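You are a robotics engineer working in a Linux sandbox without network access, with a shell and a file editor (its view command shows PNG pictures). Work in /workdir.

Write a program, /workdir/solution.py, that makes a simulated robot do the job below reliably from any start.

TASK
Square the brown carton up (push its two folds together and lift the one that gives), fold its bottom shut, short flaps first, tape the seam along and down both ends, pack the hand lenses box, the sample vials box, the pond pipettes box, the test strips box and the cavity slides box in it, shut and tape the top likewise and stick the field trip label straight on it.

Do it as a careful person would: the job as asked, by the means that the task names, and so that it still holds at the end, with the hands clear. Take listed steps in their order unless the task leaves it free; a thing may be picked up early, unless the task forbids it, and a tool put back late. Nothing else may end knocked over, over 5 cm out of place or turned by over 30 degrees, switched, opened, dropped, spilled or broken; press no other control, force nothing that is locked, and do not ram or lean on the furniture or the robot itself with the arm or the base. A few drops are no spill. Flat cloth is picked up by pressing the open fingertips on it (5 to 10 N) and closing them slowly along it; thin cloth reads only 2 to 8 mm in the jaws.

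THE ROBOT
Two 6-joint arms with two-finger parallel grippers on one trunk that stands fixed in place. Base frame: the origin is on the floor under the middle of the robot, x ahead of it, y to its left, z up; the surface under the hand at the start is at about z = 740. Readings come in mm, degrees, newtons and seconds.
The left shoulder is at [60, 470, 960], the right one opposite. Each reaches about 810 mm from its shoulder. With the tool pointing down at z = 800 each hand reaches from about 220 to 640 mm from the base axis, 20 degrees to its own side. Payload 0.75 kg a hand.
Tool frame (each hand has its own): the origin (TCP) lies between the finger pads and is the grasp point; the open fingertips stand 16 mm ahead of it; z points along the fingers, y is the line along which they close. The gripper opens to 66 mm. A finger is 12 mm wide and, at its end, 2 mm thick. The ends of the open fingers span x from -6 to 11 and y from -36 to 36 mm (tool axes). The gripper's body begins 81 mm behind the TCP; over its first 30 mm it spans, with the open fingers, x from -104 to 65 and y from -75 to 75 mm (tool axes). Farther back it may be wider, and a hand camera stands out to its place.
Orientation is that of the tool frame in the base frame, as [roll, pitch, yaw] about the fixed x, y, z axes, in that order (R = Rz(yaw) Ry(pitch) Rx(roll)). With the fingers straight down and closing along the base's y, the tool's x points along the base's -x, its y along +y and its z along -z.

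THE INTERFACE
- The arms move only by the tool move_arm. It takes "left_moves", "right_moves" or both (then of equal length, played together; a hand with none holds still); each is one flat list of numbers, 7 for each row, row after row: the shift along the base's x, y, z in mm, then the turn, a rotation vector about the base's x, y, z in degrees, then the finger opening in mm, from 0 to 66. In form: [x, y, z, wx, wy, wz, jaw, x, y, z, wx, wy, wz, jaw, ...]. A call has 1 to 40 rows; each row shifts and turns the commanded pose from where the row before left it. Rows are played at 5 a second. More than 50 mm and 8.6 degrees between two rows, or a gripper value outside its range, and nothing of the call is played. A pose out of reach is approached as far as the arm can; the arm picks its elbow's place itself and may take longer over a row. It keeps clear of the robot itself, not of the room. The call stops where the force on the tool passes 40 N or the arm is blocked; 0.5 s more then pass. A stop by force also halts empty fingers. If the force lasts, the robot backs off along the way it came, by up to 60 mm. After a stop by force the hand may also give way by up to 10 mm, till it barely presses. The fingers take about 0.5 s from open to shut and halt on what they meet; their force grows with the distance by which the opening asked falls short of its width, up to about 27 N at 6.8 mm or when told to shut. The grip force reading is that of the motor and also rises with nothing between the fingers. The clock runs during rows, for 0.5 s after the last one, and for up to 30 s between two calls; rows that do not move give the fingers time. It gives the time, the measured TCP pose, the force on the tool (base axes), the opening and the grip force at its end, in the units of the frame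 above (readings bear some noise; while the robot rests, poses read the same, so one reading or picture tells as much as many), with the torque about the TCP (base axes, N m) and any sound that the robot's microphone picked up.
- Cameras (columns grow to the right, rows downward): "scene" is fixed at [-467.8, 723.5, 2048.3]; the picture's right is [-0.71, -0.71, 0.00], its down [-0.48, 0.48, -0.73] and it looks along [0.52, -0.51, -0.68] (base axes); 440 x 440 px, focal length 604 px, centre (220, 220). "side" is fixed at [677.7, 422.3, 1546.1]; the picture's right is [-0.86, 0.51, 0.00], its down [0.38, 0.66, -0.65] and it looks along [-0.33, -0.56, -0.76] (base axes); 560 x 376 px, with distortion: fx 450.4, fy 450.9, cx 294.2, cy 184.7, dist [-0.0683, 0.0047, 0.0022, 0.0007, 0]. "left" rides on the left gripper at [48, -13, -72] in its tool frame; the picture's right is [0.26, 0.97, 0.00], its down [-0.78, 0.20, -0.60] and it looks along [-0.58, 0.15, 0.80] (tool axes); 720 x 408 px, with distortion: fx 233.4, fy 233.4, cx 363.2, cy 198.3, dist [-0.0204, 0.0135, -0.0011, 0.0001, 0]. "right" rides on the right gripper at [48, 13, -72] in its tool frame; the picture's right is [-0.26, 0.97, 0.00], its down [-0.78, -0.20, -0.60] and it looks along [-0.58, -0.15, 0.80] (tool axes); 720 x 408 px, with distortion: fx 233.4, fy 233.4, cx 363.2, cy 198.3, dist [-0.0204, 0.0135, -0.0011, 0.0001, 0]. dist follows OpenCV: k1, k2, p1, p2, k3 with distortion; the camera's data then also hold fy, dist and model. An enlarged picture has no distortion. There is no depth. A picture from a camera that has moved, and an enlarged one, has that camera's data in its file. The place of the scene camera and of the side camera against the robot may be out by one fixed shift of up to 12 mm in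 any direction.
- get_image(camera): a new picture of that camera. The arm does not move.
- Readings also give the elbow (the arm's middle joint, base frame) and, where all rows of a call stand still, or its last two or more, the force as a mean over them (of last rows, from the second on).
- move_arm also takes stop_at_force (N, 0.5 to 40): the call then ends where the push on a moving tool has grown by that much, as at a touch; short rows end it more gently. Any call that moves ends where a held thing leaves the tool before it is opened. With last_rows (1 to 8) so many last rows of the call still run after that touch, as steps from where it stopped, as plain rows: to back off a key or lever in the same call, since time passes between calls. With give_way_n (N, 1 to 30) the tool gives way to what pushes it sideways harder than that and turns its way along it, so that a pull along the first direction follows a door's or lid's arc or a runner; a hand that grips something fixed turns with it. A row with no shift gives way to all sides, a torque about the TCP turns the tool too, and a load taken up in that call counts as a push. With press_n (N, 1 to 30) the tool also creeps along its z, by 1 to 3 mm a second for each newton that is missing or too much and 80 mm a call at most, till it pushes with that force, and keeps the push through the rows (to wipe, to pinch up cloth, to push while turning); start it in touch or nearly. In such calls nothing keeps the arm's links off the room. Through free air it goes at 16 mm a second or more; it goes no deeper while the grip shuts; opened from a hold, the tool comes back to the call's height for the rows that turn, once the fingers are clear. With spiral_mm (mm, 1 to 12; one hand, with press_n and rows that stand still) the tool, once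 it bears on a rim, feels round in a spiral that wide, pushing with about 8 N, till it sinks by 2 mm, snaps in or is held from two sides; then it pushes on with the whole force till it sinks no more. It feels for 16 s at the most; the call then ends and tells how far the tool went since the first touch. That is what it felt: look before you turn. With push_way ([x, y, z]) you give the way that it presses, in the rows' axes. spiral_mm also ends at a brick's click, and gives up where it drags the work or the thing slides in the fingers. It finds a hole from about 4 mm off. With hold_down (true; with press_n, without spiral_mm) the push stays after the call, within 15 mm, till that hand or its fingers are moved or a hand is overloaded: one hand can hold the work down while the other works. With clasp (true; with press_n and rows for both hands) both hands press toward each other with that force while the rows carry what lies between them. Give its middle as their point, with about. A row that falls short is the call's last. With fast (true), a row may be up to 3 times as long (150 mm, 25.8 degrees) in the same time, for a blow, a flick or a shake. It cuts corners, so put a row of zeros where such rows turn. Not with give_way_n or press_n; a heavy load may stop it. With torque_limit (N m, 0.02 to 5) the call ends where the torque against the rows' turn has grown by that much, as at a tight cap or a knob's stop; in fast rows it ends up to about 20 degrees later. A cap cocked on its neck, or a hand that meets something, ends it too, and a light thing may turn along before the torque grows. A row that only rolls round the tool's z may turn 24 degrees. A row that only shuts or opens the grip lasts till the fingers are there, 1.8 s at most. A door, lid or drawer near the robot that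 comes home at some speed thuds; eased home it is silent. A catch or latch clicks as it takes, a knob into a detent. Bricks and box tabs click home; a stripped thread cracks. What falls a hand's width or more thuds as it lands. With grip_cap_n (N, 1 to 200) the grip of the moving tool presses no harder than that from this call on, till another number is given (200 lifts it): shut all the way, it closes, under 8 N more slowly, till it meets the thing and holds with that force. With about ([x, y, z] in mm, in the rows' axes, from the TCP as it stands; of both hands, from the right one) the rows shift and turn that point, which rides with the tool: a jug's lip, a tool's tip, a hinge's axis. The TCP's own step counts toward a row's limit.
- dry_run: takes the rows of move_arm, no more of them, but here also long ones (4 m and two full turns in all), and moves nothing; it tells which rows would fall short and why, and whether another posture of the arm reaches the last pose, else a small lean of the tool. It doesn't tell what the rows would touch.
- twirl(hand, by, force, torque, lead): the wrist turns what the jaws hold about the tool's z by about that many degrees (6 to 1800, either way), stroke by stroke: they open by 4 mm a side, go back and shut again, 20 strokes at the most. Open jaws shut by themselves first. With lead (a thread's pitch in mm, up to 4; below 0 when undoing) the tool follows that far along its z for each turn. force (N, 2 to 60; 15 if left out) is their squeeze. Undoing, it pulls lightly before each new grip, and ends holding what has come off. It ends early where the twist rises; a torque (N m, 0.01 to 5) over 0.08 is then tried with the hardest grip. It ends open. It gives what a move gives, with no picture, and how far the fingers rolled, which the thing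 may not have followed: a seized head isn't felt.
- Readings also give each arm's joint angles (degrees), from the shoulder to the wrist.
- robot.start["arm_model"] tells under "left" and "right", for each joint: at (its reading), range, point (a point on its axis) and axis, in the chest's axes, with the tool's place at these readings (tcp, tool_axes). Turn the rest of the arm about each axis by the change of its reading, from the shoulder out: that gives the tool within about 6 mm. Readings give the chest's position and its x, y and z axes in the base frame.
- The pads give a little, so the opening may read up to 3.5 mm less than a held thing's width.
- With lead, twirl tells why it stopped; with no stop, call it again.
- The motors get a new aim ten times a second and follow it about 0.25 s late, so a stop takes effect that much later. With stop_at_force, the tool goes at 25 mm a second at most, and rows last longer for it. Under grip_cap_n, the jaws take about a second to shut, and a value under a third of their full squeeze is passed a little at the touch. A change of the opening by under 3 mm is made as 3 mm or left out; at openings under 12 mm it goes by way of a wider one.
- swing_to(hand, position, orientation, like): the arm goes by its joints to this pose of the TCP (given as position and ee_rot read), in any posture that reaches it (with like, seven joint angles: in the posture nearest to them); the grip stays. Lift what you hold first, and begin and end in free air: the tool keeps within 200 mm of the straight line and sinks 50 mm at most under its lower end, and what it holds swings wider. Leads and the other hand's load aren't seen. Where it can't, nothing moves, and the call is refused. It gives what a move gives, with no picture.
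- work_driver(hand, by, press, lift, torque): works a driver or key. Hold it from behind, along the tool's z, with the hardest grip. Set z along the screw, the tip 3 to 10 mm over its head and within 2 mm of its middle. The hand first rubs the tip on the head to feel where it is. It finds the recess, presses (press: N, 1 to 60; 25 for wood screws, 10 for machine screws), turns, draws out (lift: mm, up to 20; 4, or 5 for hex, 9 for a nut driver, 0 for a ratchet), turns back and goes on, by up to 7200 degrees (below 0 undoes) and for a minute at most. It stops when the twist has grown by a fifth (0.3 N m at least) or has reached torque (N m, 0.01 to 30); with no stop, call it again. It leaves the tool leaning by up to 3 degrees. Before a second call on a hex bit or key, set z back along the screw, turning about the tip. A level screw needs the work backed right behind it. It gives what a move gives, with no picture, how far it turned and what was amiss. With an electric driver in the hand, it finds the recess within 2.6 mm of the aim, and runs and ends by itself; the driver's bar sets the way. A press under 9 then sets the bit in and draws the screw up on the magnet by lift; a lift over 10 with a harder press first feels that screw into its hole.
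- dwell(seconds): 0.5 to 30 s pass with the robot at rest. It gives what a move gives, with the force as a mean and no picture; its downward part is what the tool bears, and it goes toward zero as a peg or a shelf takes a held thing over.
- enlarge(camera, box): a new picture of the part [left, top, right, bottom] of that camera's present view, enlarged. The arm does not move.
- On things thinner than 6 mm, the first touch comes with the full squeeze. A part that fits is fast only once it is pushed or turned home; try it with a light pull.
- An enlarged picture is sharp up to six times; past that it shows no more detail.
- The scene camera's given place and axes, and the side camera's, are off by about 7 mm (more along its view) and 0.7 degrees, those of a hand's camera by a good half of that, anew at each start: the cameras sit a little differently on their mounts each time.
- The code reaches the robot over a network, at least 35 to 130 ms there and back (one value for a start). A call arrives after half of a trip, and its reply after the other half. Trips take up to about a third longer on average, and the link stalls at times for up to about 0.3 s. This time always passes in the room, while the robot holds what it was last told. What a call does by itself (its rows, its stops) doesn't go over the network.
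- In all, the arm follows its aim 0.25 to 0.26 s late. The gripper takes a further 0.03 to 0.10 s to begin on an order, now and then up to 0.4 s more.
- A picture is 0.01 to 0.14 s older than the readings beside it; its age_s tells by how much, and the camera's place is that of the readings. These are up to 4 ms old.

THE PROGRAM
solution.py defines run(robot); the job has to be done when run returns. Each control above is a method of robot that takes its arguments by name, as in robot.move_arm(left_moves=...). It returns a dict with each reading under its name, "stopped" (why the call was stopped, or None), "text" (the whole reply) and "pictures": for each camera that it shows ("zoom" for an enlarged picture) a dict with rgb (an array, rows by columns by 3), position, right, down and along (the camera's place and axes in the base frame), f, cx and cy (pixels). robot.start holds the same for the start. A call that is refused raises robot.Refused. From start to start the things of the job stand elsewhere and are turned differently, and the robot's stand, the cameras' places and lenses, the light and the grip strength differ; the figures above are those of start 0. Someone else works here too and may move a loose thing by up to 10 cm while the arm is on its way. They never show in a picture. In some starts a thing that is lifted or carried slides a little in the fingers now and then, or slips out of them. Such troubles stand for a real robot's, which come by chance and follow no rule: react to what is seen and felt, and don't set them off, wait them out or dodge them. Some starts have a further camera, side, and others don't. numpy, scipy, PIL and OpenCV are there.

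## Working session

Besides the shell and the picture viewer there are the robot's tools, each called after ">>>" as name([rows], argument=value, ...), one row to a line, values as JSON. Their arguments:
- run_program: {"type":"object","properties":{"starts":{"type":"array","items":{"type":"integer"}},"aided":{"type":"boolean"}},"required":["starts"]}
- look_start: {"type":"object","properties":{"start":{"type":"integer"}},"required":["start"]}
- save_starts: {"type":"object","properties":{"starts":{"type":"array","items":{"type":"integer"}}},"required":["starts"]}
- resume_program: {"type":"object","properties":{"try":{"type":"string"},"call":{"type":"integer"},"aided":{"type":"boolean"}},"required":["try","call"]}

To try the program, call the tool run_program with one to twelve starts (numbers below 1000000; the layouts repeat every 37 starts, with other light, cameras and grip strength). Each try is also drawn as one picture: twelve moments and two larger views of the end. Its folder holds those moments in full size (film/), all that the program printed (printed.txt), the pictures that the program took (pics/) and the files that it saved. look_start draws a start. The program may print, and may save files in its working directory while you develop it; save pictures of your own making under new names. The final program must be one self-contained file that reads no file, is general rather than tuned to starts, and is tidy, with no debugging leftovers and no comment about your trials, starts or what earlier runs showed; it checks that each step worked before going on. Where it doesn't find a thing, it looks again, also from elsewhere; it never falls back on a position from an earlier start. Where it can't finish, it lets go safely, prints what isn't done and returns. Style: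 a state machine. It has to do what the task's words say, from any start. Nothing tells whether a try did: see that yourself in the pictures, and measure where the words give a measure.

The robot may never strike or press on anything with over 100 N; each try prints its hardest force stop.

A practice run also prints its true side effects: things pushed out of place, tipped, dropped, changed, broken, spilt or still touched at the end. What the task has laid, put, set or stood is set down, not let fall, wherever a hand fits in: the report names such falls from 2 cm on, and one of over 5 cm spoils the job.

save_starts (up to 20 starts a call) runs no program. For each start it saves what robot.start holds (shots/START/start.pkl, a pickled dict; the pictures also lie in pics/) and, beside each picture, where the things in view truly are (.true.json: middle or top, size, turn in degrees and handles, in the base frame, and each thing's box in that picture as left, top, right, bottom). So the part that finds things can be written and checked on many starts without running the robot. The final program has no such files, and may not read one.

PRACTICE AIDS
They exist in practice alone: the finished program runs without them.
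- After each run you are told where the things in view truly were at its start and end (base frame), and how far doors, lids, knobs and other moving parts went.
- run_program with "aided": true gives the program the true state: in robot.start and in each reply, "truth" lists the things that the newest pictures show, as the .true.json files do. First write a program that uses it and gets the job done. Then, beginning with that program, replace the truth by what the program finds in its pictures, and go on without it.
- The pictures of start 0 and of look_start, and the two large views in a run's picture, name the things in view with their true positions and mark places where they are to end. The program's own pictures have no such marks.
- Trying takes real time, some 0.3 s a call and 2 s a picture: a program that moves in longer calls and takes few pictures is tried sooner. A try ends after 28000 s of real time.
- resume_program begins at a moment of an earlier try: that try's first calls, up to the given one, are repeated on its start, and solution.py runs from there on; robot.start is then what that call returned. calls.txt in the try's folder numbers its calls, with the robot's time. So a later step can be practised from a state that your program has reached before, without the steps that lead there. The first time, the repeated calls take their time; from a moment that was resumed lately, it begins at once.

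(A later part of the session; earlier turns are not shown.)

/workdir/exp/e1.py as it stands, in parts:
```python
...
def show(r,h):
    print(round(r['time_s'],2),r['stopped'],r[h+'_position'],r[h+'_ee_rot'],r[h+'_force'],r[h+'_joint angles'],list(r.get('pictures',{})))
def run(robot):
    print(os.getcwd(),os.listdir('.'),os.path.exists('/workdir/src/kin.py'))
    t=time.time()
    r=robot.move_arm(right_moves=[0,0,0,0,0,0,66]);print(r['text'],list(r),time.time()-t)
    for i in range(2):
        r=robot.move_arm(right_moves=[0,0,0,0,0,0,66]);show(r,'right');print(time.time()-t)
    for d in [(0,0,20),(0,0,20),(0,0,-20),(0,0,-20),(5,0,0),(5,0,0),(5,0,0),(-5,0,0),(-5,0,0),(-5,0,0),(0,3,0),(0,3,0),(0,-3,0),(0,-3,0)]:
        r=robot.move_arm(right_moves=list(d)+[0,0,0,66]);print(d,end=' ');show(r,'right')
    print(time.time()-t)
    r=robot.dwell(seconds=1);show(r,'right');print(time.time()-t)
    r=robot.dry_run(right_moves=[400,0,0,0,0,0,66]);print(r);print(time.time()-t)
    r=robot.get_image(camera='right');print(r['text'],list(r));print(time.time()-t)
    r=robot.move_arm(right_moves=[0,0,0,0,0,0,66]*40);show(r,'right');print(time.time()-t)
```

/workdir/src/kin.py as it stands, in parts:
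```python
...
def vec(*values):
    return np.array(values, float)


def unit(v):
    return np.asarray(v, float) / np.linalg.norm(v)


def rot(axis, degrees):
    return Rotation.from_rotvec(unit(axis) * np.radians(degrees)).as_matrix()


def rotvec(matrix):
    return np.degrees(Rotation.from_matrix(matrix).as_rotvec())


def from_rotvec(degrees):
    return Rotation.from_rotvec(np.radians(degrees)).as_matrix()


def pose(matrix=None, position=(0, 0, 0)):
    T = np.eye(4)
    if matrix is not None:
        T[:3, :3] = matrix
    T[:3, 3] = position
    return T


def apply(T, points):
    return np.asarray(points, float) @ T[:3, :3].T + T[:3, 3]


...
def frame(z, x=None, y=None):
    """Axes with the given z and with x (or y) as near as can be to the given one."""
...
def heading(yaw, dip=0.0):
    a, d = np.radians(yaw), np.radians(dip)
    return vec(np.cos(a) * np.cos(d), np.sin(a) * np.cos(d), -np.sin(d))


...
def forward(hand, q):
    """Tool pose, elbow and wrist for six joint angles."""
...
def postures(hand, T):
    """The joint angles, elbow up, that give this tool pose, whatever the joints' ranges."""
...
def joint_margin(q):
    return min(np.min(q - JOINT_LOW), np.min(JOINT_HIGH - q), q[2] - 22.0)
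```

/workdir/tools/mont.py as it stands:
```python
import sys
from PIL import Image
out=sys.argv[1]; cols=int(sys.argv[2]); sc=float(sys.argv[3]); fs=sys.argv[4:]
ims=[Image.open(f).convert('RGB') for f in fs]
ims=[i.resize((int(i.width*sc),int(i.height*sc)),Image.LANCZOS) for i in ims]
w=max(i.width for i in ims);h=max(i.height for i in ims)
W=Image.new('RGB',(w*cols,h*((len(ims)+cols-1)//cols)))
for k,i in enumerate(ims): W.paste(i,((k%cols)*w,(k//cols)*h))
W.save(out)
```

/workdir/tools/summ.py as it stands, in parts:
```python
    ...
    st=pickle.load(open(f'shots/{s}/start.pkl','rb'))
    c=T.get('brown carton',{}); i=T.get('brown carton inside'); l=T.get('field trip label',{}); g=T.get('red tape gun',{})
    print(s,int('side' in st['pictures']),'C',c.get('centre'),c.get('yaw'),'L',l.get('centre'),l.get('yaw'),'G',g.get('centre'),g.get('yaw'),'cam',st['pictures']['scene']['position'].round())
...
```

```bash
cd /workdir; cat > src/dev_motion.py <<'E'
import os,pickle,time,json
import cv2
np.set_printoptions(precision=1,suppress=True,linewidth=220)
LOG=open('log.txt','w',buffering=1)
def log(*a): print(*a,file=LOG)
HANDS=("left","right")
def slerp(A,B,t):
    return pose(from_rotvec(rotvec(B[:3,:3]@A[:3,:3].T)*t)@A[:3,:3],A[:3,3]*(1-t)+B[:3,3]*t)
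class Rig:
    def __init__(s,robot):
        s.robot=robot; s.n=0; s.read(robot.start)
        s.cmd={h:s.T[h].copy() for h in HANDS}; s.jaw={h:66.0 for h in HANDS}
        s.shots=[]
    def read(s,r):
        if 'left_position' not in r: return
        s.r=r
        s.T={h:pose(Rotation.from_euler('xyz',r[h+'_ee_rot'],degrees=True).as_matrix(),r[h+'_position']) for h in HANDS}
        s.q={h:np.delete(np.array(r[h+'_joint angles'],float),2) for h in HANDS}
        s.F={h:np.array(r[h+'_force']) for h in HANDS}
        s.w={h:r[h+'_grip_width'] for h in HANDS}
    def save(s,name='state',**extra):
        pickle.dump(dict(cmd=s.cmd,jaw=s.jaw,n=s.n,r=s.r,extra=extra),open(f'{name}_{s.n}.pkl','wb')); log('saved',name,'at call',s.n)
    def load(s,f):
        d=pickle.load(open(f,'rb')); s.cmd=d['cmd']; s.jaw=d['jaw']; s.n=d['n']; s.read(d['r']); return d['extra']
    def call(s,name,**k):
        s.n+=1
        r=getattr(s.robot,name)(**k); s.read(r); return r
    def go(s,left=None,right=None,v=30.,w=6.,jaw=None,hold=0,**opt):
        """left/right: pose or list of poses; v mm and w deg per row"""
        P={h:([p] if isinstance(p,np.ndarray) else list(p)) for h,p in (('left',left),('right',right)) if p is not None}
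        jaw=jaw or {}
        for h in jaw:
            s.jaw[h]=jaw[h]
        m=max([len(p) for p in P.values()]+[1])
        for h in jaw: P.setdefault(h,[s.cmd[h]]*m)
        seq={h:[s.cmd[h]] for h in P}
        for i in range(m):
            A={h:seq[h][-1] for h in P}; B={h:P[h][min(i,len(P[h])-1)] for h in P}
            n=max(max(np.linalg.norm(B[h][:3,3]-A[h][:3,3])/v,np.linalg.norm(rotvec(B[h][:3,:3]@A[h][:3,:3].T))/w) for h in P)
            n=max(1,int(np.ceil(n-1e-6)))
            for h in P: seq[h]+=[slerp(A[h],B[h],(k+1)/n) for k in range(n)]
        for h in P: seq[h]+=[seq[h][-1]]*hold
        N=len(seq[next(iter(P))])-1
        for a in range(0,N,40):
            k={}
            for h in P:
                rows=[]
                for i in range(a,min(N,a+40)):
                    A,B=seq[h][i],seq[h][i+1]
                    rows+=list(B[:3,3]-A[:3,3])+list(rotvec(B[:3,:3]@A[:3,:3].T))+[s.jaw[h]]
                k[h+'_moves']=[float(x) for x in rows]; s.cmd[h]=seq[h][min(N,a+40)]
            r=s.call('move_arm',**k,**opt)
            extra=[f'{k}={v}' for k,v in r.items() if not k.startswith(('left_','right_','chest','text','time_s','pictures','stopped','truth')) and 'joints allow' not in k]
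            log(s.n,'t',r['time_s'],*[f"{h[0]} p{s.T[h][:3,3]} e{s.T[h][:3,3]-s.cmd[h][:3,3]}{rotvec(s.T[h][:3,:3]@s.cmd[h][:3,:3].T)} F{s.F[h]} w{s.w[h]}" for h in P],r['stopped'] or '',*extra)
            if r['stopped']:
                for h in P: s.cmd[h]=s.T[h].copy()
                return r
        return r
    def swing(s,h,T,q=None):
        k={} if q is None else dict(like=[float(x) for x in np.insert(q,2,0)])
        r=s.call('swing_to',hand=h,position=[float(x) for x in T[:3,3]],orientation=[float(x) for x in Rotation.from_matrix(T[:3,:3]).as_euler('xyz',degrees=True)],**k)
        s.cmd[h]=T.copy(); log(s.n,'swing',r['time_s'],h,s.T[h][:3,3],s.q[h],r['stopped'] or ''); return r
    def shot(s,cam,box=None):
        r=s.call('get_image',camera=cam) if box is None else s.call('enlarge',camera=cam,box=[int(x) for x in box])
        p=r['pictures'][cam if box is None else 'zoom']
        pickle.dump(dict(cam=cam,q=s.q,T=s.T,F=s.F,w=s.w,truth=r.get('truth'),pic={k:v for k,v in p.items() if k!='rgb'}),open(f'pics/{s.n:03d}.pkl','wb'))
        if r.get('truth'): s.truth=things(r)
        return p
    def zoom(s,cam,P,size):
        c=s.robot.start['pictures'][cam] if cam in s.robot.start['pictures'] else CAM0[cam]
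        d=np.array(P)-c['position']; z=d@c['along']; u=c['cx']+c['f']*(d@c['right'])/z; v=c['cy']+c['f']*(d@c['down'])/z; h=size/2*c['f']/z
        H,W=c['rgb'].shape[:2]
        return s.shot(cam,[max(0,u-h),max(0,v-h),min(W,u+h),min(H,v+h)])
def things(r):
    t=r['truth']
    if isinstance(t,dict): t=t['things']
    return {x['name'].replace('brown carton ',''):x for x in t}
def down(p,yaw=0,dip=90,roll=0):
    """tool heading yaw, dipped below level; camera side up/forward at roll 0"""
    z=heading(yaw,dip); x=heading(yaw,dip-90)
    return pose(frame(z,x=x)@rot(Z,roll),p)
def best(h,T):
    ps=postures(h,T)
    return max(ps,key=joint_margin) if ps else None
E
python3 - <<'E'
exec(open('/workdir/src/kin.py').read())
import pickle
st=pickle.load(open('/workdir/shots/0/start.pkl','rb'))
for h in ['left','right']:
    q=np.delete(st[h+'_joint angles'],2);T,e,w=forward(h,q);print(T.round(2),st[h+'_position'],postures(h,T),q)
    print(st['pictures'][h]['position'])
E
```

```text
[[-1.00000e+00  1.00000e-02 -1.00000e-02  3.47510e+02]
 [ 1.00000e-02  1.00000e+00  2.00000e-02  5.94000e+01]
 [ 1.00000e-02  2.00000e-02 -1.00000e+00  1.02801e+03]
 [ 0.00000e+00  0.00000e+00  0.00000e+00  1.00000e+00]] [347.3, 59.5, 1028.2] [array([5.50000000e+01, 3.17000000e+01, 4.99000000e+01, 1.75322353e-15,
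       9.95000000e+01, 5.47000000e+01]), array([  55. ,   31.7,   49.9, -180. ,  -99.5, -125.3])] [55.  31.7 49.9  0.  99.5 54.7]
[ 301.3   44.9 1101.4]
[[-1.0000e+00 -1.0000e-02 -1.0000e-02  4.3018e+02]
 [-0.0000e+00  1.0000e+00 -1.0000e-02 -2.6017e+02]
 [ 1.0000e-02 -1.0000e-02 -1.0000e+00  9.8624e+02]
 [ 0.0000e+00  0.0000e+00  0.0000e+00  1.0000e+00]] [430.4, -260.4, 986.6] [array([29.5, 14.5, 85. ,  0.1, 81.4, 29.2]), array([  29.5,   14.5,   85. , -179.9,  -81.4, -150.8])] [29.5 14.5 85.   0.1 81.4 29.2]
[ 382.4 -246.7 1059.4]
```

```bash
cd /workdir; sed -i 's/x=heading(yaw,dip-90)$/x=-heading(yaw,dip-90)/; s/camera side up\/forward at roll 0/hand camera under\/behind at roll 0/' src/dev_motion.py
cat > tools/mk.sh <<'E'
#!/bin/bash
# build dev solution.py from lib + experiment
cd /workdir; cat src/kin.py src/dev_motion.py "$@" > solution.py; python3 -c "import ast;ast.parse(open('solution.py').read())"
E
chmod +x tools/mk.sh
cat > exp/e2.py <<'E'
def run(robot):
    g=Rig(robot)
    G=vec(435,-603,769)
    g.go(right=down((400,-300,1000),yaw=0))
    g.zoom('scene',(400,-300,1080),330)
    g.go(right=down((400,-300,1000),yaw=0,roll=-70))
    g.zoom('scene',(400,-300,1080),330)
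    g.go(right=down((470,-590,900),yaw=0,dip=90)); 
    g.zoom('scene',G,350)
    for p,yaw,dip in [((400,-600,900),0,110),((490,-600,870),0,110),((330,-620,870),0,110),((540,-540,850),-70,90),((540,-660,850),70,90)]:
        g.go(right=down(p,yaw=yaw,dip=dip),hold=1); g.shot('right'); g.shot('right',[200,0,520,220])
E
tools/mk.sh exp/e2.py
```

```text
(no output)
```

>>> run_program(starts=[2], aided=true)

```text
start 2: the program ran to its end; ended at 24 s after 21 calls; force stops 0; side effects: none; picture: runs/006_start2/film.png
truly, at the start (base frame, mm): brown carton middle [264.0, -189.0, 743.0], turned -91.0 degrees; hand lenses box middle [535.0, -9.0, 756.0], turned 53.0 degrees; brown carton inside top [224.0, -188.0, 815.0], turned -91.0 degrees; sample vials box middle [540.0, 93.0, 757.0], turned -178.0 degrees; pond pipettes box middle [365.0, 237.0, 754.0], turned -177.0 degrees; test strips box middle [292.0, 42.0, 753.0], turned -160.0 degrees; cavity slides box middle [390.0, 66.0, 751.0], turned 79.0 degrees; field trip label middle [581.0, -153.0, 815.0], turned -95.0 degrees; brown carton back top flap middle [343.0, -329.0, 752.0], turned to 0.0 degrees (shut 90.0, open 0.0); brown carton right top flap middle [339.0, -365.0, 746.0], turned to -0.0 degrees (shut 90.0, open 0.0); brown carton back wall middle [262.0, -328.0, 752.0], turned to 178.0 degrees (shut 90.0, open 0.0); brown carton right wall middle [262.0, -364.0, 746.0], turned to 2.0 degrees (shut 90.0, open 0.0); brown carton front top flap middle [345.0, -190.0, 743.0], turned to 0.0 degrees (shut 90.0, open 0.0); brown carton left top flap middle [342.0, -154.0, 750.0], turned to 0.0 degrees (shut 90.0, open 0.0); red tape gun middle [435.0, -603.0, 769.0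], turned 5.0 degrees; carton leaflet middle [717.0, -459.0, 873.0], turned -90.0 degrees
truly, at the end (base frame, mm): brown carton middle [264.0, -189.0, 743.0], turned -91.0 degrees; hand lenses box middle [535.0, -9.0, 756.0], turned 53.0 degrees; brown carton inside top [224.0, -188.0, 815.0], turned -91.0 degrees; sample vials box middle [540.0, 93.0, 757.0], turned -178.0 degrees; pond pipettes box middle [365.0, 237.0, 754.0], turned -177.0 degrees; test strips box middle [292.0, 42.0, 753.0], turned -160.0 degrees; cavity slides box middle [390.0, 66.0, 751.0], turned 79.0 degrees; field trip label middle [581.0, -153.0, 815.0], turned -95.0 degrees; red tape gun middle [435.0, -603.0, 769.0], turned 5.0 degrees; carton leaflet middle [717.0, -459.0, 873.0], turned -90.0 degrees; brown carton left top flap middle [342.0, -154.0, 750.0], turned to 0.0 degrees (shut 90.0, open 0.0); brown carton left wall middle [264.0, -153.0, 750.0], turned to 2.0 degrees (shut 90.0, open 0.0); brown carton right top flap middle [339.0, -365.0, 746.0], turned to -0.0 degrees (shut 90.0, open 0.0); brown carton front top flap middle [345.0, -190.0, 743.0], turned to 0.0 degrees (shut 90.0, open 0.0); brown carton left bottom flap middle [187.0, -153.0, 750.0], turned to 0.0 degrees (shut 90.0, open 0.0); brown carton back top flap middle [343.0, -329.0, 752.0], turned to 0.0 degrees (shut 90.0, open 0.0)
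truly, parts that move: brown carton back top flap turns from 90 (shut) to 0 (open) degrees: 0 at the start, 0 to 0 on the way, 0 at the end; brown carton right top flap turns from 90 (shut) to 0 (open) degrees: -0 at the start, -0 to -0 on the way, -0 at the end; brown carton back wall turns from 90 (shut) to 0 (open) degrees: 178 at the start, 178 to 178 on the way, 178 at the end; brown carton right wall turns from 90 (shut) to 0 (open) degrees: 2 at the start, 2 to 2 on the way, 2 at the end; brown carton front top flap turns from 90 (shut) to 0 (open) degrees: 0 at the start, 0 to 0 on the way, 0 at the end; brown carton left top flap turns from 90 (shut) to 0 (open) degrees: 0 at the start, 0 to 0 on the way, 0 at the end; brown carton left wall turns from 90 (shut) to 0 (open) degrees: 2 at the start, 2 to 2 on the way, 2 at the end; brown carton back bottom flap turns from 90 (shut) to 0 (open) degrees: 0 at the start, 0 to 0 on the way, 0 at the end
```

```bash
cd /workdir; d=$(ls -d runs/* | tail -1); cat $d/log.txt; ls $d/pics/*.png;  python3 tools/mont.py tmp/a.png 3 0.9 $(ls $d/pics/*.png | grep -v 000_)
```

```text
1 t 1.1 r p[ 401.5 -299.1  997.9] e[ 1.5  0.9 -2.1][-0.4  0.8  0.2] F[9.  4.2 3.1] w65.9 
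3 t 4.3 r p[ 400.1 -300.1  996.1] e[ 0.1 -0.1 -3.9][ 0.2  1.2 -0.3] F[-0.5  0.1 -3.1] w65.9 
5 t 7.7 r p[ 466.1 -587.5  900.2] e[-3.9  2.5  0.2][0.7 0.5 0.1] F[-9.5  3.4  0. ] w65.9 
7 t 9.5 r p[ 402.6 -599.4  905.3] e[2.6 0.6 5.3][ 0.5 -1.2 -0.1] F[ 1.3 -0.3  2.9] w65.9 
10 t 11.4 r p[ 485.7 -599.8  870.3] e[-4.3  0.2  0.3][ 0.5 -0.2  0. ] F[-12.3   2.4  -1.1] w65.9 
13 t 13.7 r p[ 327.3 -619.1  869. ] e[-2.7  0.9 -1. ][ 0.9  0.2 -0.2] F[ 9.2 -3.1 -1.8] w65.9 
16 t 17.5 r p[ 535.  -537.7  850.4] e[-5.   2.3  0.4][-0.3  0.5 -0.2] F[-8.   1.2  1.7] w65.9 
19 t 23.4 r p[ 537.4 -655.8  849.6] e[-2.6  4.2 -0.4][ 1.3  0.9 -0.3] F[-11.7   5.   -0.8] w65.9 
runs/006_start2/pics/000_left.png
runs/006_start2/pics/000_right.png
runs/006_start2/pics/000_scene.png
runs/006_start2/pics/000_side.png
runs/006_start2/pics/002_zoom.png
runs/006_start2/pics/004_zoom.png
runs/006_start2/pics/007_zoom.png
runs/006_start2/pics/009_right.png
runs/006_start2/pics/010_zoom.png
runs/006_start2/pics/012_right.png
runs/006_start2/pics/013_zoom.png
runs/006_start2/pics/016_right.png
runs/006_start2/pics/017_zoom.png
runs/006_start2/pics/019_right.png
runs/006_start2/pics/020_zoom.png
runs/006_start2/pics/023_right.png
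runs/006_start2/pics/024_zoom.png
```

View /workdir/tmp/a.png

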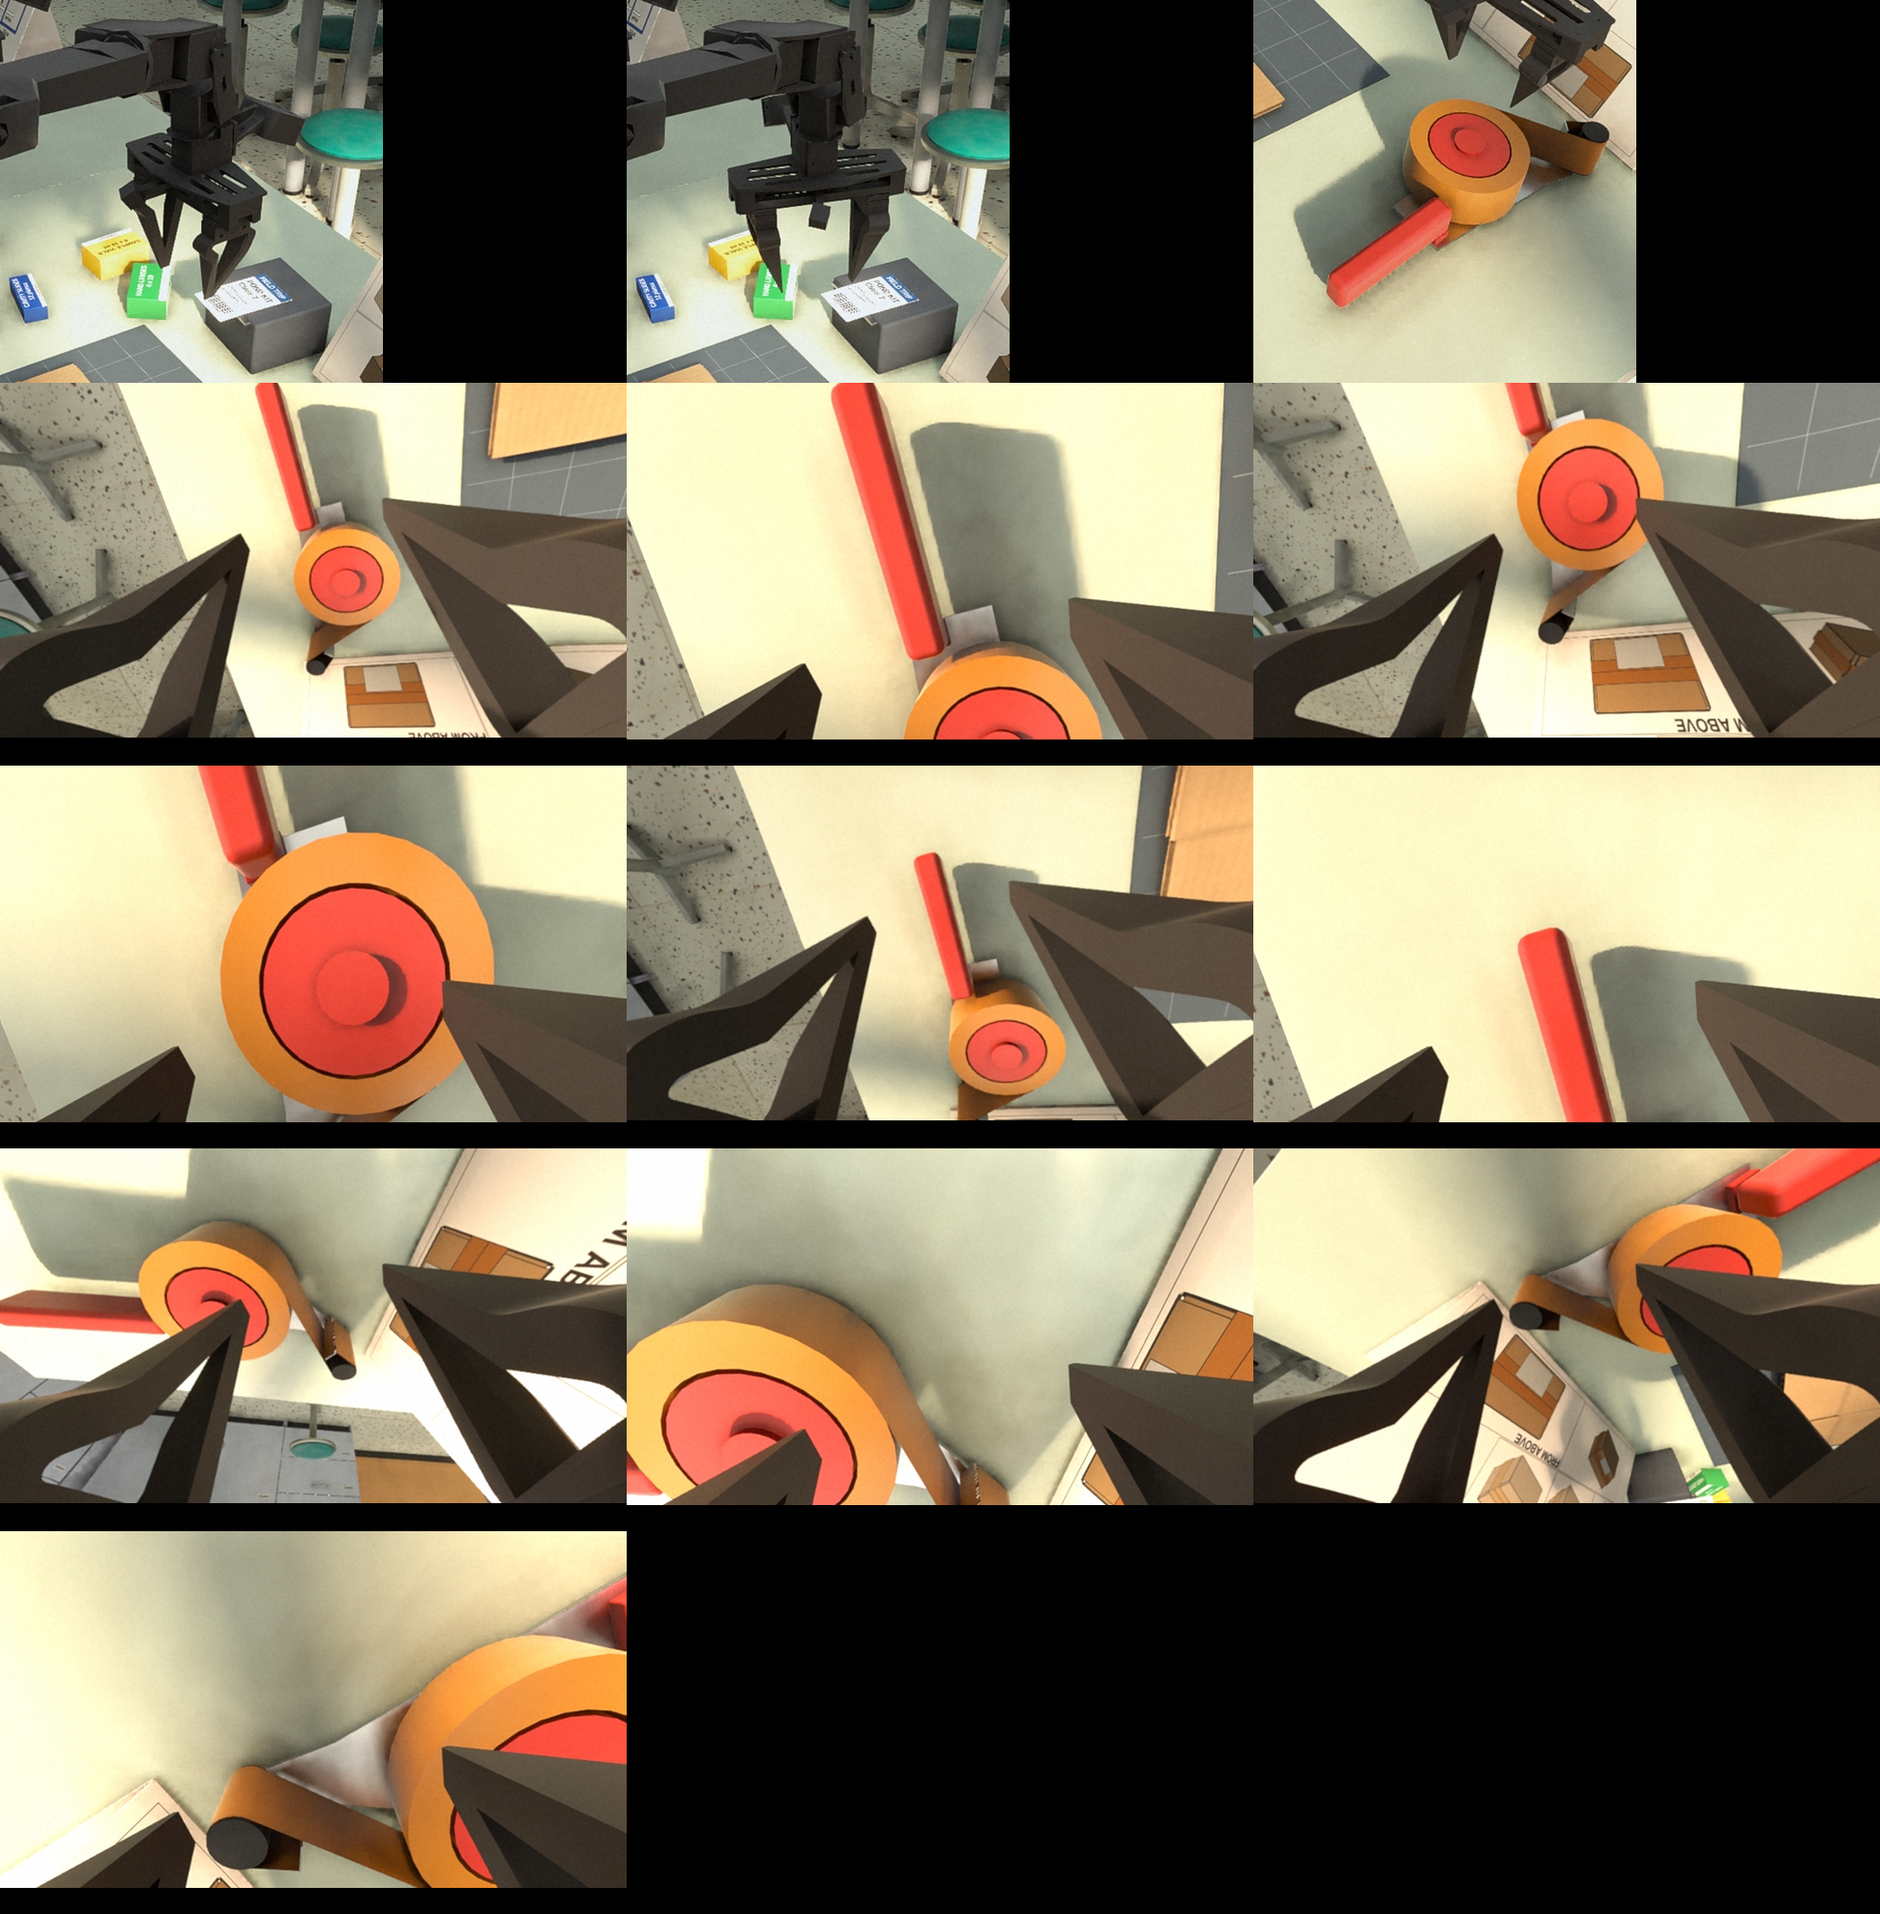

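```bash
cd /workdir; cat runs/006_start2/calls.txt | head -8; cat > tools/lay.py <<'E'
import json,pickle,glob,numpy as np,cv2
def truth(s):
    T={}
    for f in glob.glob(f'/workdir/shots/{s}/pics/*.true.json'):
        for t in json.load(open(f))['things']: T[t['name']]=t
    return T
def ortho(p,z=740,x0=100,x1=900,y0=-850,y1=500,s=2.5):
    ys,xs=np.meshgrid(np.arange(y1,y0,-s),np.arange(x1,x0,-s))
    d=np.stack([xs,ys,np.full_like(xs,z)],-1)-p['position']
    a=d@p['along'];u=d@p['right']/a;v=d@p['down']/a
    if p.get('dist') is not None:
        k=p['dist'];r=u*u+v*v;g=1+k[0]*r+k[1]*r*r;u,v=u*g,v*g
    return cv2.remap(p['rgb'],(p['cx']+p['f']*u).astype('f'),(p['cy']+p['f']*v).astype('f'),cv2.INTER_LINEAR)
if __name__=='__main__':
    import sys
    ims=[]
    for s in map(int,sys.argv[1:]):
        st=pickle.load(open(f'/workdir/shots/{s}/start.pkl','rb'))
        a=ortho(st['pictures']['scene'],s=3.5);b=ortho(st['pictures']['side'],s=3.5)
        im=np.maximum(a,b)
        for x in range(200,900,100): cv2.line(im,(0,int((900-x)/3.5)),(6,int((900-x)/3.5)),(255,0,0))
        for y in range(-800,500,100): cv2.line(im,(int((500-y)/3.5),0),(int((500-y)/3.5),14 if y==0 else 6),(255,0,0))
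        cv2.putText(im,str(s),(10,30),0,.8,(255,0,0),2);ims.append(im)
    while len(ims)%4: ims.append(ims[0]*0)
    cv2.imwrite('/workdir/tmp/a.png',np.vstack([np.hstack(ims[i:i+4]) for i in range(0,len(ims),4)])[...,::-1])
E
python3 tools/lay.py 2 5 8 16 18 21 22 24 25 26 28 29 31 32 34 36
```

```text
1 1.1 s move_arm
2 1.2 s enlarge
3 4.3 s move_arm
4 4.4 s enlarge
5 7.7 s move_arm
6 7.8 s enlarge
7 9.5 s move_arm
8 9.6 s get_image
```

View /workdir/tmp/a.png

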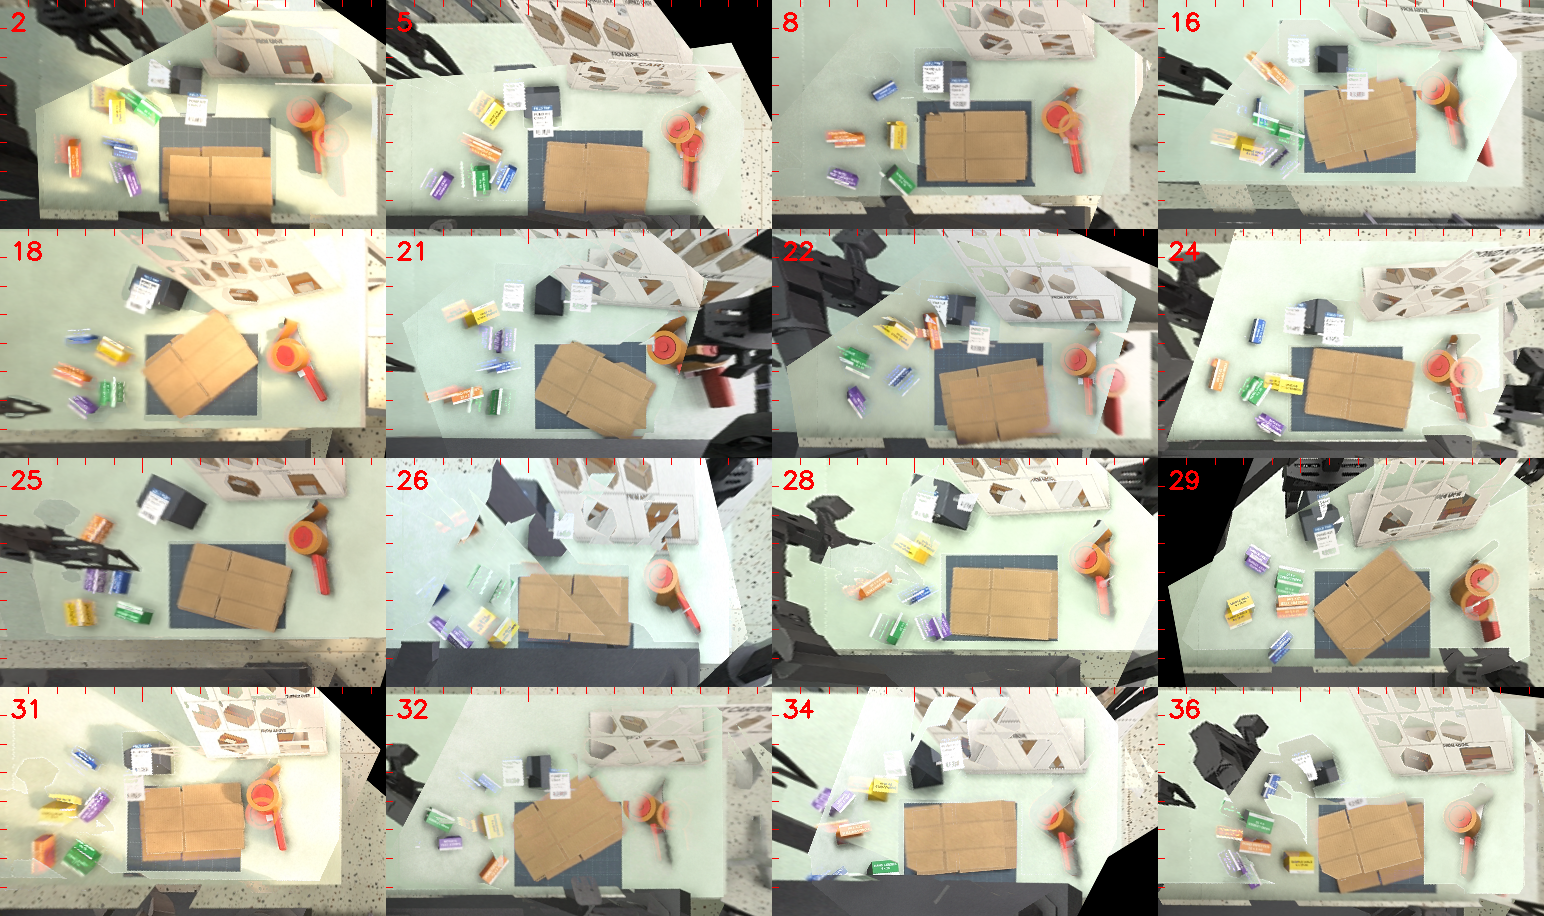

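```bash
cd /workdir; cat >> src/dev_motion.py <<'E'
def carton(g):
    t=g.truth
    c=t.get('brown carton')
    return pose(rot(Z,c['yaw']),c['centre'])
def state(g):
    t=g.truth
    log('   TRUTH',{k:(t[k]['centre'],t[k].get('yaw'),t[k].get('tilt')) for k in ('brown carton','red tape gun') if k in t},{k:v['now'] for k,v in sorted(t.items()) if 'now' in v})
def view(g,P,size=450,cams=('scene','side')):
    T={}
    for c in cams:
        g.zoom(c,P,size); T.update(g.truth)
    g.truth=T; state(g)
def setup(robot,f=None):
    global CAM0
    g=Rig(robot)
    if f: 
        g.extra=g.load(f); 
        CAM0=pickle.load(open(os.path.dirname(f)+'/cam0.pkl','rb'))
    else:
        CAM0={c:p for c,p in robot.start['pictures'].items() if c in('scene','side')}
    pickle.dump(CAM0,open('cam0.pkl','wb'))
    if robot.start.get('truth'): g.truth=things(robot.start)
    return g
E
sed -i "s/c=s.robot.start\['pictures'\]\[cam\] if cam in s.robot.start\['pictures'\] else CAM0\[cam\]/c=CAM0[cam]/" src/dev_motion.py
cat > tools/last.sh <<'E'
#!/bin/bash
# show log + montage of latest run: last.sh cols scale [pattern]
cd /workdir; d=$(ls -d runs/* | sort -V | tail -1); echo $d; cat $d/log.txt | cut -c1-330; grep -A12 Traceback $d/printed.txt | tail -8
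python3 tools/mont.py tmp/a.png ${1:-4} ${2:-0.7} $(ls $d/pics/*.png | grep -v '/000_' | grep -E "${3:-.}")
E
chmod +x tools/last.sh
cat > exp/e3.py <<'E'
def run(robot):
    g=setup(robot)
    C=pose(rot(Z,-98),(365,-126,741))
    def L(u,w,dip=60): return C@down((u,0,w),yaw=0,dip=dip)
    def R(u,w,dip=50): return C@down((u,0,w),yaw=180,dip=dip)
    def tip(T,d=16): return T@pose(None,(0,0,-d))
    for h,T in (('left',tip(L(-115,0))),('right',tip(R(260,0)))): log(best(h,T))
    g.go(left=tip(L(-120,80)),right=tip(R(265,80)),jaw={'left':50,'right':50})
    g.go(left=tip(L(-120,15)),right=tip(R(265,15)))
    P=apply(C,(70,0,40))
    view(g,P)
    g.shot('left');g.shot('right')
    g.go(left=tip(L(-120,-2)),right=tip(R(265,-2)),v=5)
    g.save()
    for k in range(4):
        g.go(left=tip(L(-105+2*k,-2)),right=tip(R(245-5*k,-2+k*3)),v=4)
        view(g,P,cams=('scene',))
    for a in (15,30):
        g.go(right=tip(R(105+140*np.cos(np.radians(a))-15,140*np.sin(np.radians(a)))),v=5)
        view(g,P,cams=('scene',))
E
tools/mk.sh exp/e3.py
```

```text
(no output)
```

>>> run_program(starts=[24], aided=true)

```text
start 24: the program ran to its end; ended at 17 s after 19 calls; force stops 0; side effects: pond box is still touched; pond box left is still touched; picture: runs/007_start24/film.png
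truly, at the start (base frame, mm): brown carton middle [365.0, -126.0, 743.0], turned -98.0 degrees; hand lenses box middle [345.0, 168.0, 756.0], turned -35.0 degrees; brown carton inside top [325.0, -121.0, 815.0], turned -98.0 degrees; sample vials box middle [367.0, 62.0, 758.0], turned 82.0 degrees; pond pipettes box middle [400.0, 298.0, 754.0], turned 165.0 degrees; test strips box middle [228.0, 116.0, 753.0], turned -122.0 degrees; cavity slides box middle [550.0, 163.0, 751.0], turned 166.0 degrees; field trip label middle [555.0, -47.0, 815.0], turned -96.0 degrees; brown carton left wall middle [370.0, -92.0, 750.0], turned to 2.0 degrees (shut 90.0, open 0.0); brown carton back wall middle [344.0, -265.0, 752.0], turned to 178.0 degrees (shut 90.0, open 0.0); brown carton front top flap middle [445.0, -138.0, 743.0], turned to 0.0 degrees (shut 90.0, open 0.0); brown carton left top flap middle [446.0, -103.0, 750.0], turned to 0.0 degrees (shut 90.0, open 0.0); brown carton back top flap middle [425.0, -277.0, 752.0], turned to 0.0 degrees (shut 90.0, open 0.0); brown carton front bottom flap middle [284.0, -114.0, 743.0], turned to 0.0 degrees (shut 90.0, open 0.0); brown carton left bottom flap middle [293.0, -80.0, 750.0], turned to 0.0 degrees (shut 90.0, open 0.0); brown carton back bottom flap middle [264.0, -253.0, 752.0], turned to 0.0 degrees (shut 90.0, open 0.0)
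truly, at the end (base frame, mm): brown carton middle [352.0, -134.0, 744.0], turned -92.0 degrees; hand lenses box middle [345.0, 168.0, 756.0], turned -35.0 degrees; brown carton inside top [312.0, -133.0, 816.0], turned -92.0 degrees; sample vials box middle [368.0, 69.0, 758.0], turned 81.0 degrees; pond pipettes box middle [400.0, 298.0, 754.0], turned 165.0 degrees; test strips box middle [228.0, 116.0, 753.0], turned -122.0 degrees; cavity slides box middle [550.0, 163.0, 751.0], turned 166.0 degrees; field trip label middle [555.0, -47.0, 815.0], turned -96.0 degrees; brown carton left wall middle [354.0, -99.0, 751.0], turned to 2.0 degrees (shut 90.0, open 0.0); brown carton right wall middle [345.0, -309.0, 745.0], turned to 2.0 degrees (shut 90.0, open 0.0); brown carton left top flap middle [431.0, -102.0, 751.0], turned to 0.0 degrees (shut 90.0, open 0.0); brown carton back wall middle [346.0, -273.0, 752.0], turned to 178.0 degrees (shut 90.0, open 0.0); brown carton right top flap middle [422.0, -312.0, 745.0], turned to -0.0 degrees (shut 90.0, open 0.0); brown carton right bottom flap middle [267.0, -305.0, 745.0], turned to -0.0 degrees (shut 90.0, open 0.0); brown carton left bottom flap middle [276.0, -95.0, 751.0], turned to 0.0 degrees (shut 90.0, open 0.0); brown carton front top flap middle [433.0, -137.0, 745.0], turned to 0.0 degrees (shut 90.0, open 0.0)
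truly, parts that move: brown carton left wall turns from 90 (shut) to 0 (open) degrees: 2 at the start, 2 to 2 on the way, 2 at the end; brown carton back wall turns from 90 (shut) to 0 (open) degrees: 178 at the start, 178 to 178 on the way, 178 at the end; brown carton front top flap turns from 90 (shut) to 0 (open) degrees: 0 at the start, 0 to 0 on the way, 0 at the end; brown carton left top flap turns from 90 (shut) to 0 (open) degrees: 0 at the start, 0 to 0 on the way, 0 at the end; brown carton back top flap turns from 90 (shut) to 0 (open) degrees: 0 at the start, 0 to 0 on the way, 0 at the end; brown carton front bottom flap turns from 90 (shut) to 0 (open) degrees: 0 at the start, 0 to 0 on the way, 0 at the end; brown carton left bottom flap turns from 90 (shut) to 0 (open) degrees: 0 at the start, 0 to 0 on the way, 0 at the end; brown carton back bottom flap turns from 90 (shut) to 0 (open) degrees: 0 at the start, 0 to 0 on the way, 0 at the end
```

```bash
cd /workdir; tools/last.sh 4 0.6
```

```text
runs/007_start24
[ 48.2  49.2  78.4  38.   38.4 -77.2]
[ -11.5   27.3  140.4 -107.5  -42.3   18.5]
1 t 4.1 l p[378.6   4.7 836.1] e[-4.2  3.9  1.2][ 0.5  1.6 -0.3] F[-7.   7.3  1.6] w49.9 r p[ 323.5 -397.7  839.7] e[-3.2  0.9  6.4][0.5 1.  0.4] F[-4.6  2.3  1. ] w49.9 
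2 t 5.4 l p[380.4   3.  773.2] e[-2.4  2.2  3.3][ 0.4  1.5 -0.6] F[-0.3  1.1  2.7] w49.9 r p[ 324.3 -397.3  776.6] e[-2.4  1.3  8.3][0.8 0.6 0.6] F[ 0.7 -0.9  4.2] w49.9 
   TRUTH {'brown carton': ([365.0, -126.0, 743.0], -98.0, 0), 'red tape gun': ([378.0, -518.0, 769.0], 15.0, 0)} {'back top flap': 0.0, 'back wall': 178.0, 'front bottom flap': 0.0, 'front top flap': 0.0, 'left bottom flap': 0.0, 'left top flap': 0.0, 'left wall': 2.0, 'right bottom flap': -0.0}
7 t 7.5 l p[380.    2.6 758. ] e[-2.8  1.8  5.1][ 0.1  1.6 -0.4] F[-0.8 -0.6  4.6] w49.9 r p[ 327.3 -395.5  767.3] e[ 0.6  3.1 16. ][ 1.2 -2.8  3.7] F[-11.7   1.   32.5] w49.0 
saved state at call 7
8 t 9.1 l p[384.9  -3.7 756.4] e[ 4.2 10.4  3.5][0.4 1.4 0.3] F[-7.2 11.3  8.8] w50.2 r p[ 336.6 -384.1  766.9] e[ 7.1 -5.3 15.6][ 0.8 -3.1  1.8] F[-8.  -6.1 27.5] w49.3 
   TRUTH {'brown carton': ([365.0, -126.0, 743.0], -98.0, 0), 'red tape gun': ([389.0, -507.0, 778.0], 13.0, 15)} {'back top flap': 0.0, 'back wall': 178.0, 'left bottom flap': 0.0, 'left top flap': 0.0, 'left wall': 2.0, 'right top flap': -0.0, 'right wall': 2.0}
10 t 10.3 l p[386.   -5.6 756.4] e[ 5.6 10.5  3.5][0.3 1.2 0.2] F[-6.9 10.7  7. ] w49.9 r p[ 331.9 -372.2  765.3] e[ 1.7  1.6 11. ][ 1.  -1.9  2.9] F[-2.2 -4.1 16.3] w49.3 
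   TRUTH {'brown carton': ([365.0, -125.0, 743.0], -99.0, 0)} {'back top flap': 0.0, 'back wall': 178.0, 'left bottom flap': 0.0, 'left top flap': 0.0, 'left wall': 2.0, 'right bottom flap': -0.0, 'right top flap': -0.0, 'right wall': 2.0}
12 t 11.5 l p[386.4  -5.7 756.4] e[ 6.2 12.4  3.5][0.4 1.3 0.4] F[-6.5 11.4  7.5] w49.9 r p[ 333.  -372.2  765.6] e[ 2.1 -3.3  8.3][ 0.7 -1.5  2.2] F[-2.1 -6.7 11.6] w49.6 
   TRUTH {'brown carton': ([365.0, -125.0, 743.0], -98.0, 0)} {'back top flap': 0.0, 'back wall': 178.0, 'left bottom flap': 0.0, 'left top flap': 0.0, 'left wall': 2.0, 'right bottom flap': -0.0, 'right top flap': -0.0, 'right wall': 2.0}
14 t 12.7 l p[377.7 -15.1 756. ] e[-2.2  4.9  3.1][ 0.3  1.4 -0.3] F[-5.7  7.8  5.4] w49.9 r p[ 331.5 -363.   766.3] e[-0.1  0.9  6. ][0.7 0.5 0.9] F[ 1.8 -1.   1.3] w49.9 
   TRUTH {'brown carton': ([352.0, -133.0, 744.0], -92.0, 1)} {'back top flap': 0.0, 'back wall': 178.0, 'left bottom flap': 0.0, 'left top flap': 0.0, 'left wall': 2.0, 'right bottom flap': -0.0, 'right top flap': -0.0, 'right wall': 2.0}
16 t 14.7 r p[ 330.9 -358.5  792.8] e[-1.3  0.7  3.3][0.7 1.3 0.4] F[ 5.  -0.2 -6.9] w49.9 
   TRUTH {'brown carton': ([352.0, -133.0, 744.0], -93.0, 1)} {'back top flap': 0.0, 'back wall': 178.0, 'left bottom flap': 0.0, 'left top flap': 0.0, 'left wall': 2.0, 'right bottom flap': -0.0, 'right top flap': -0.0, 'right wall': 2.0}
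18 t 17.1 r p[ 330.1 -345.7  824.7] e[-4.1 -0.3  1.4][0.6 1.6 0.4] F[ 3.8 -0.7 -5.8] w49.9 
   TRUTH {'brown carton': ([352.0, -134.0, 744.0], -92.0, 1)} {'back wall': 178.0, 'front top flap': 0.0, 'left bottom flap': 0.0, 'left top flap': 0.0, 'left wall': 2.0, 'right bottom flap': -0.0, 'right top flap': -0.0, 'right wall': 2.0}
```

View /workdir/tmp/a.png

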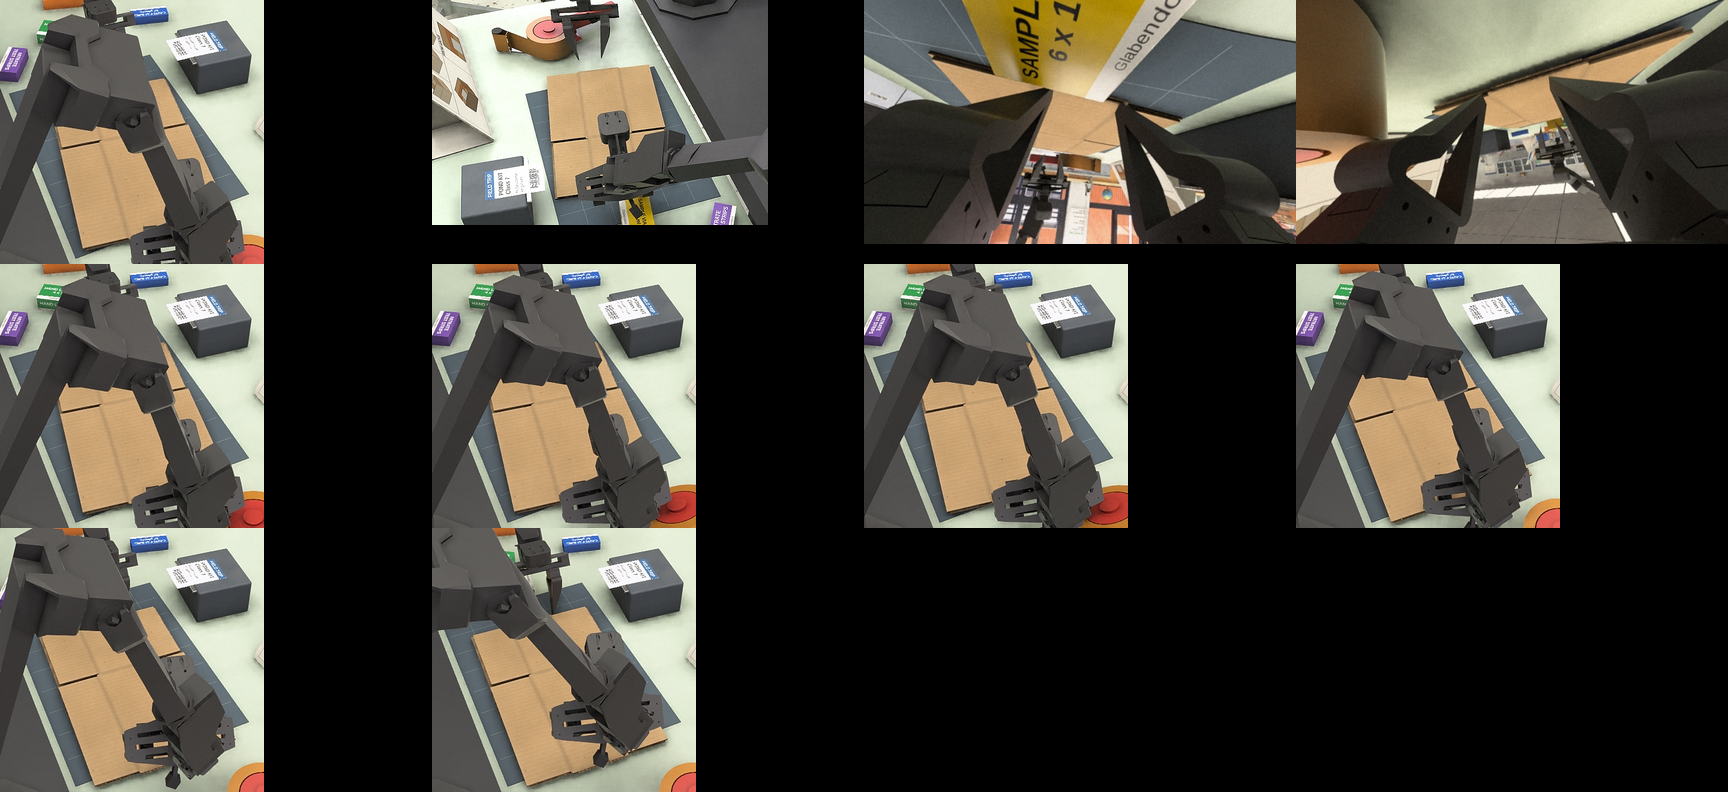

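```bash
cd /workdir; cat > exp/cal.py <<'E'
CAM={'left':(vec(48,-13,-72),vec(-.58,.15,.80)),'right':(vec(48,13,-72),vec(-.58,-.15,.80))}
def run(robot):
    g=setup(robot)
    rng=np.random.default_rng(1)
    park={'left':down((300,420,1050),0),'right':down((300,-480,1050),0)}
    for h,o in (('right','left'),('left','right')):
        g.go(**{o:park[o]},v=45)
        n=0
        while n<36:
            p=rng.uniform((250,-380,900),(480,60,1080)) if h=='right' else rng.uniform((250,-160,900),(480,280,1080))
            tgt=vec(400,-180 if h=='right' else -100,740)+rng.uniform(-1,1,3)*(80,120,0)
            z=unit(tgt-p); R=frame(z,x=rng.normal(size=3))@rot(Y,36+rng.uniform(0,20))
            T=pose(R,p); qs=[q for q in postures(h,T) if joint_margin(q)>8 and abs(q[3])<120]
            if not qs or R[2,2]>0.1: continue
            q=qs[rng.integers(len(qs))]
            if forward(h,q)[2][2]<900: continue
            try: g.swing(h,T,q)
            except robot.Refused as e: log('refused',e); continue
            g.call('dwell',seconds=0.5)
            g.shot(h); n+=1
        g.swing(h,park[h],postures(h,park[h])[0])
E
tools/mk.sh exp/cal.py
```

```text
(no output)
```

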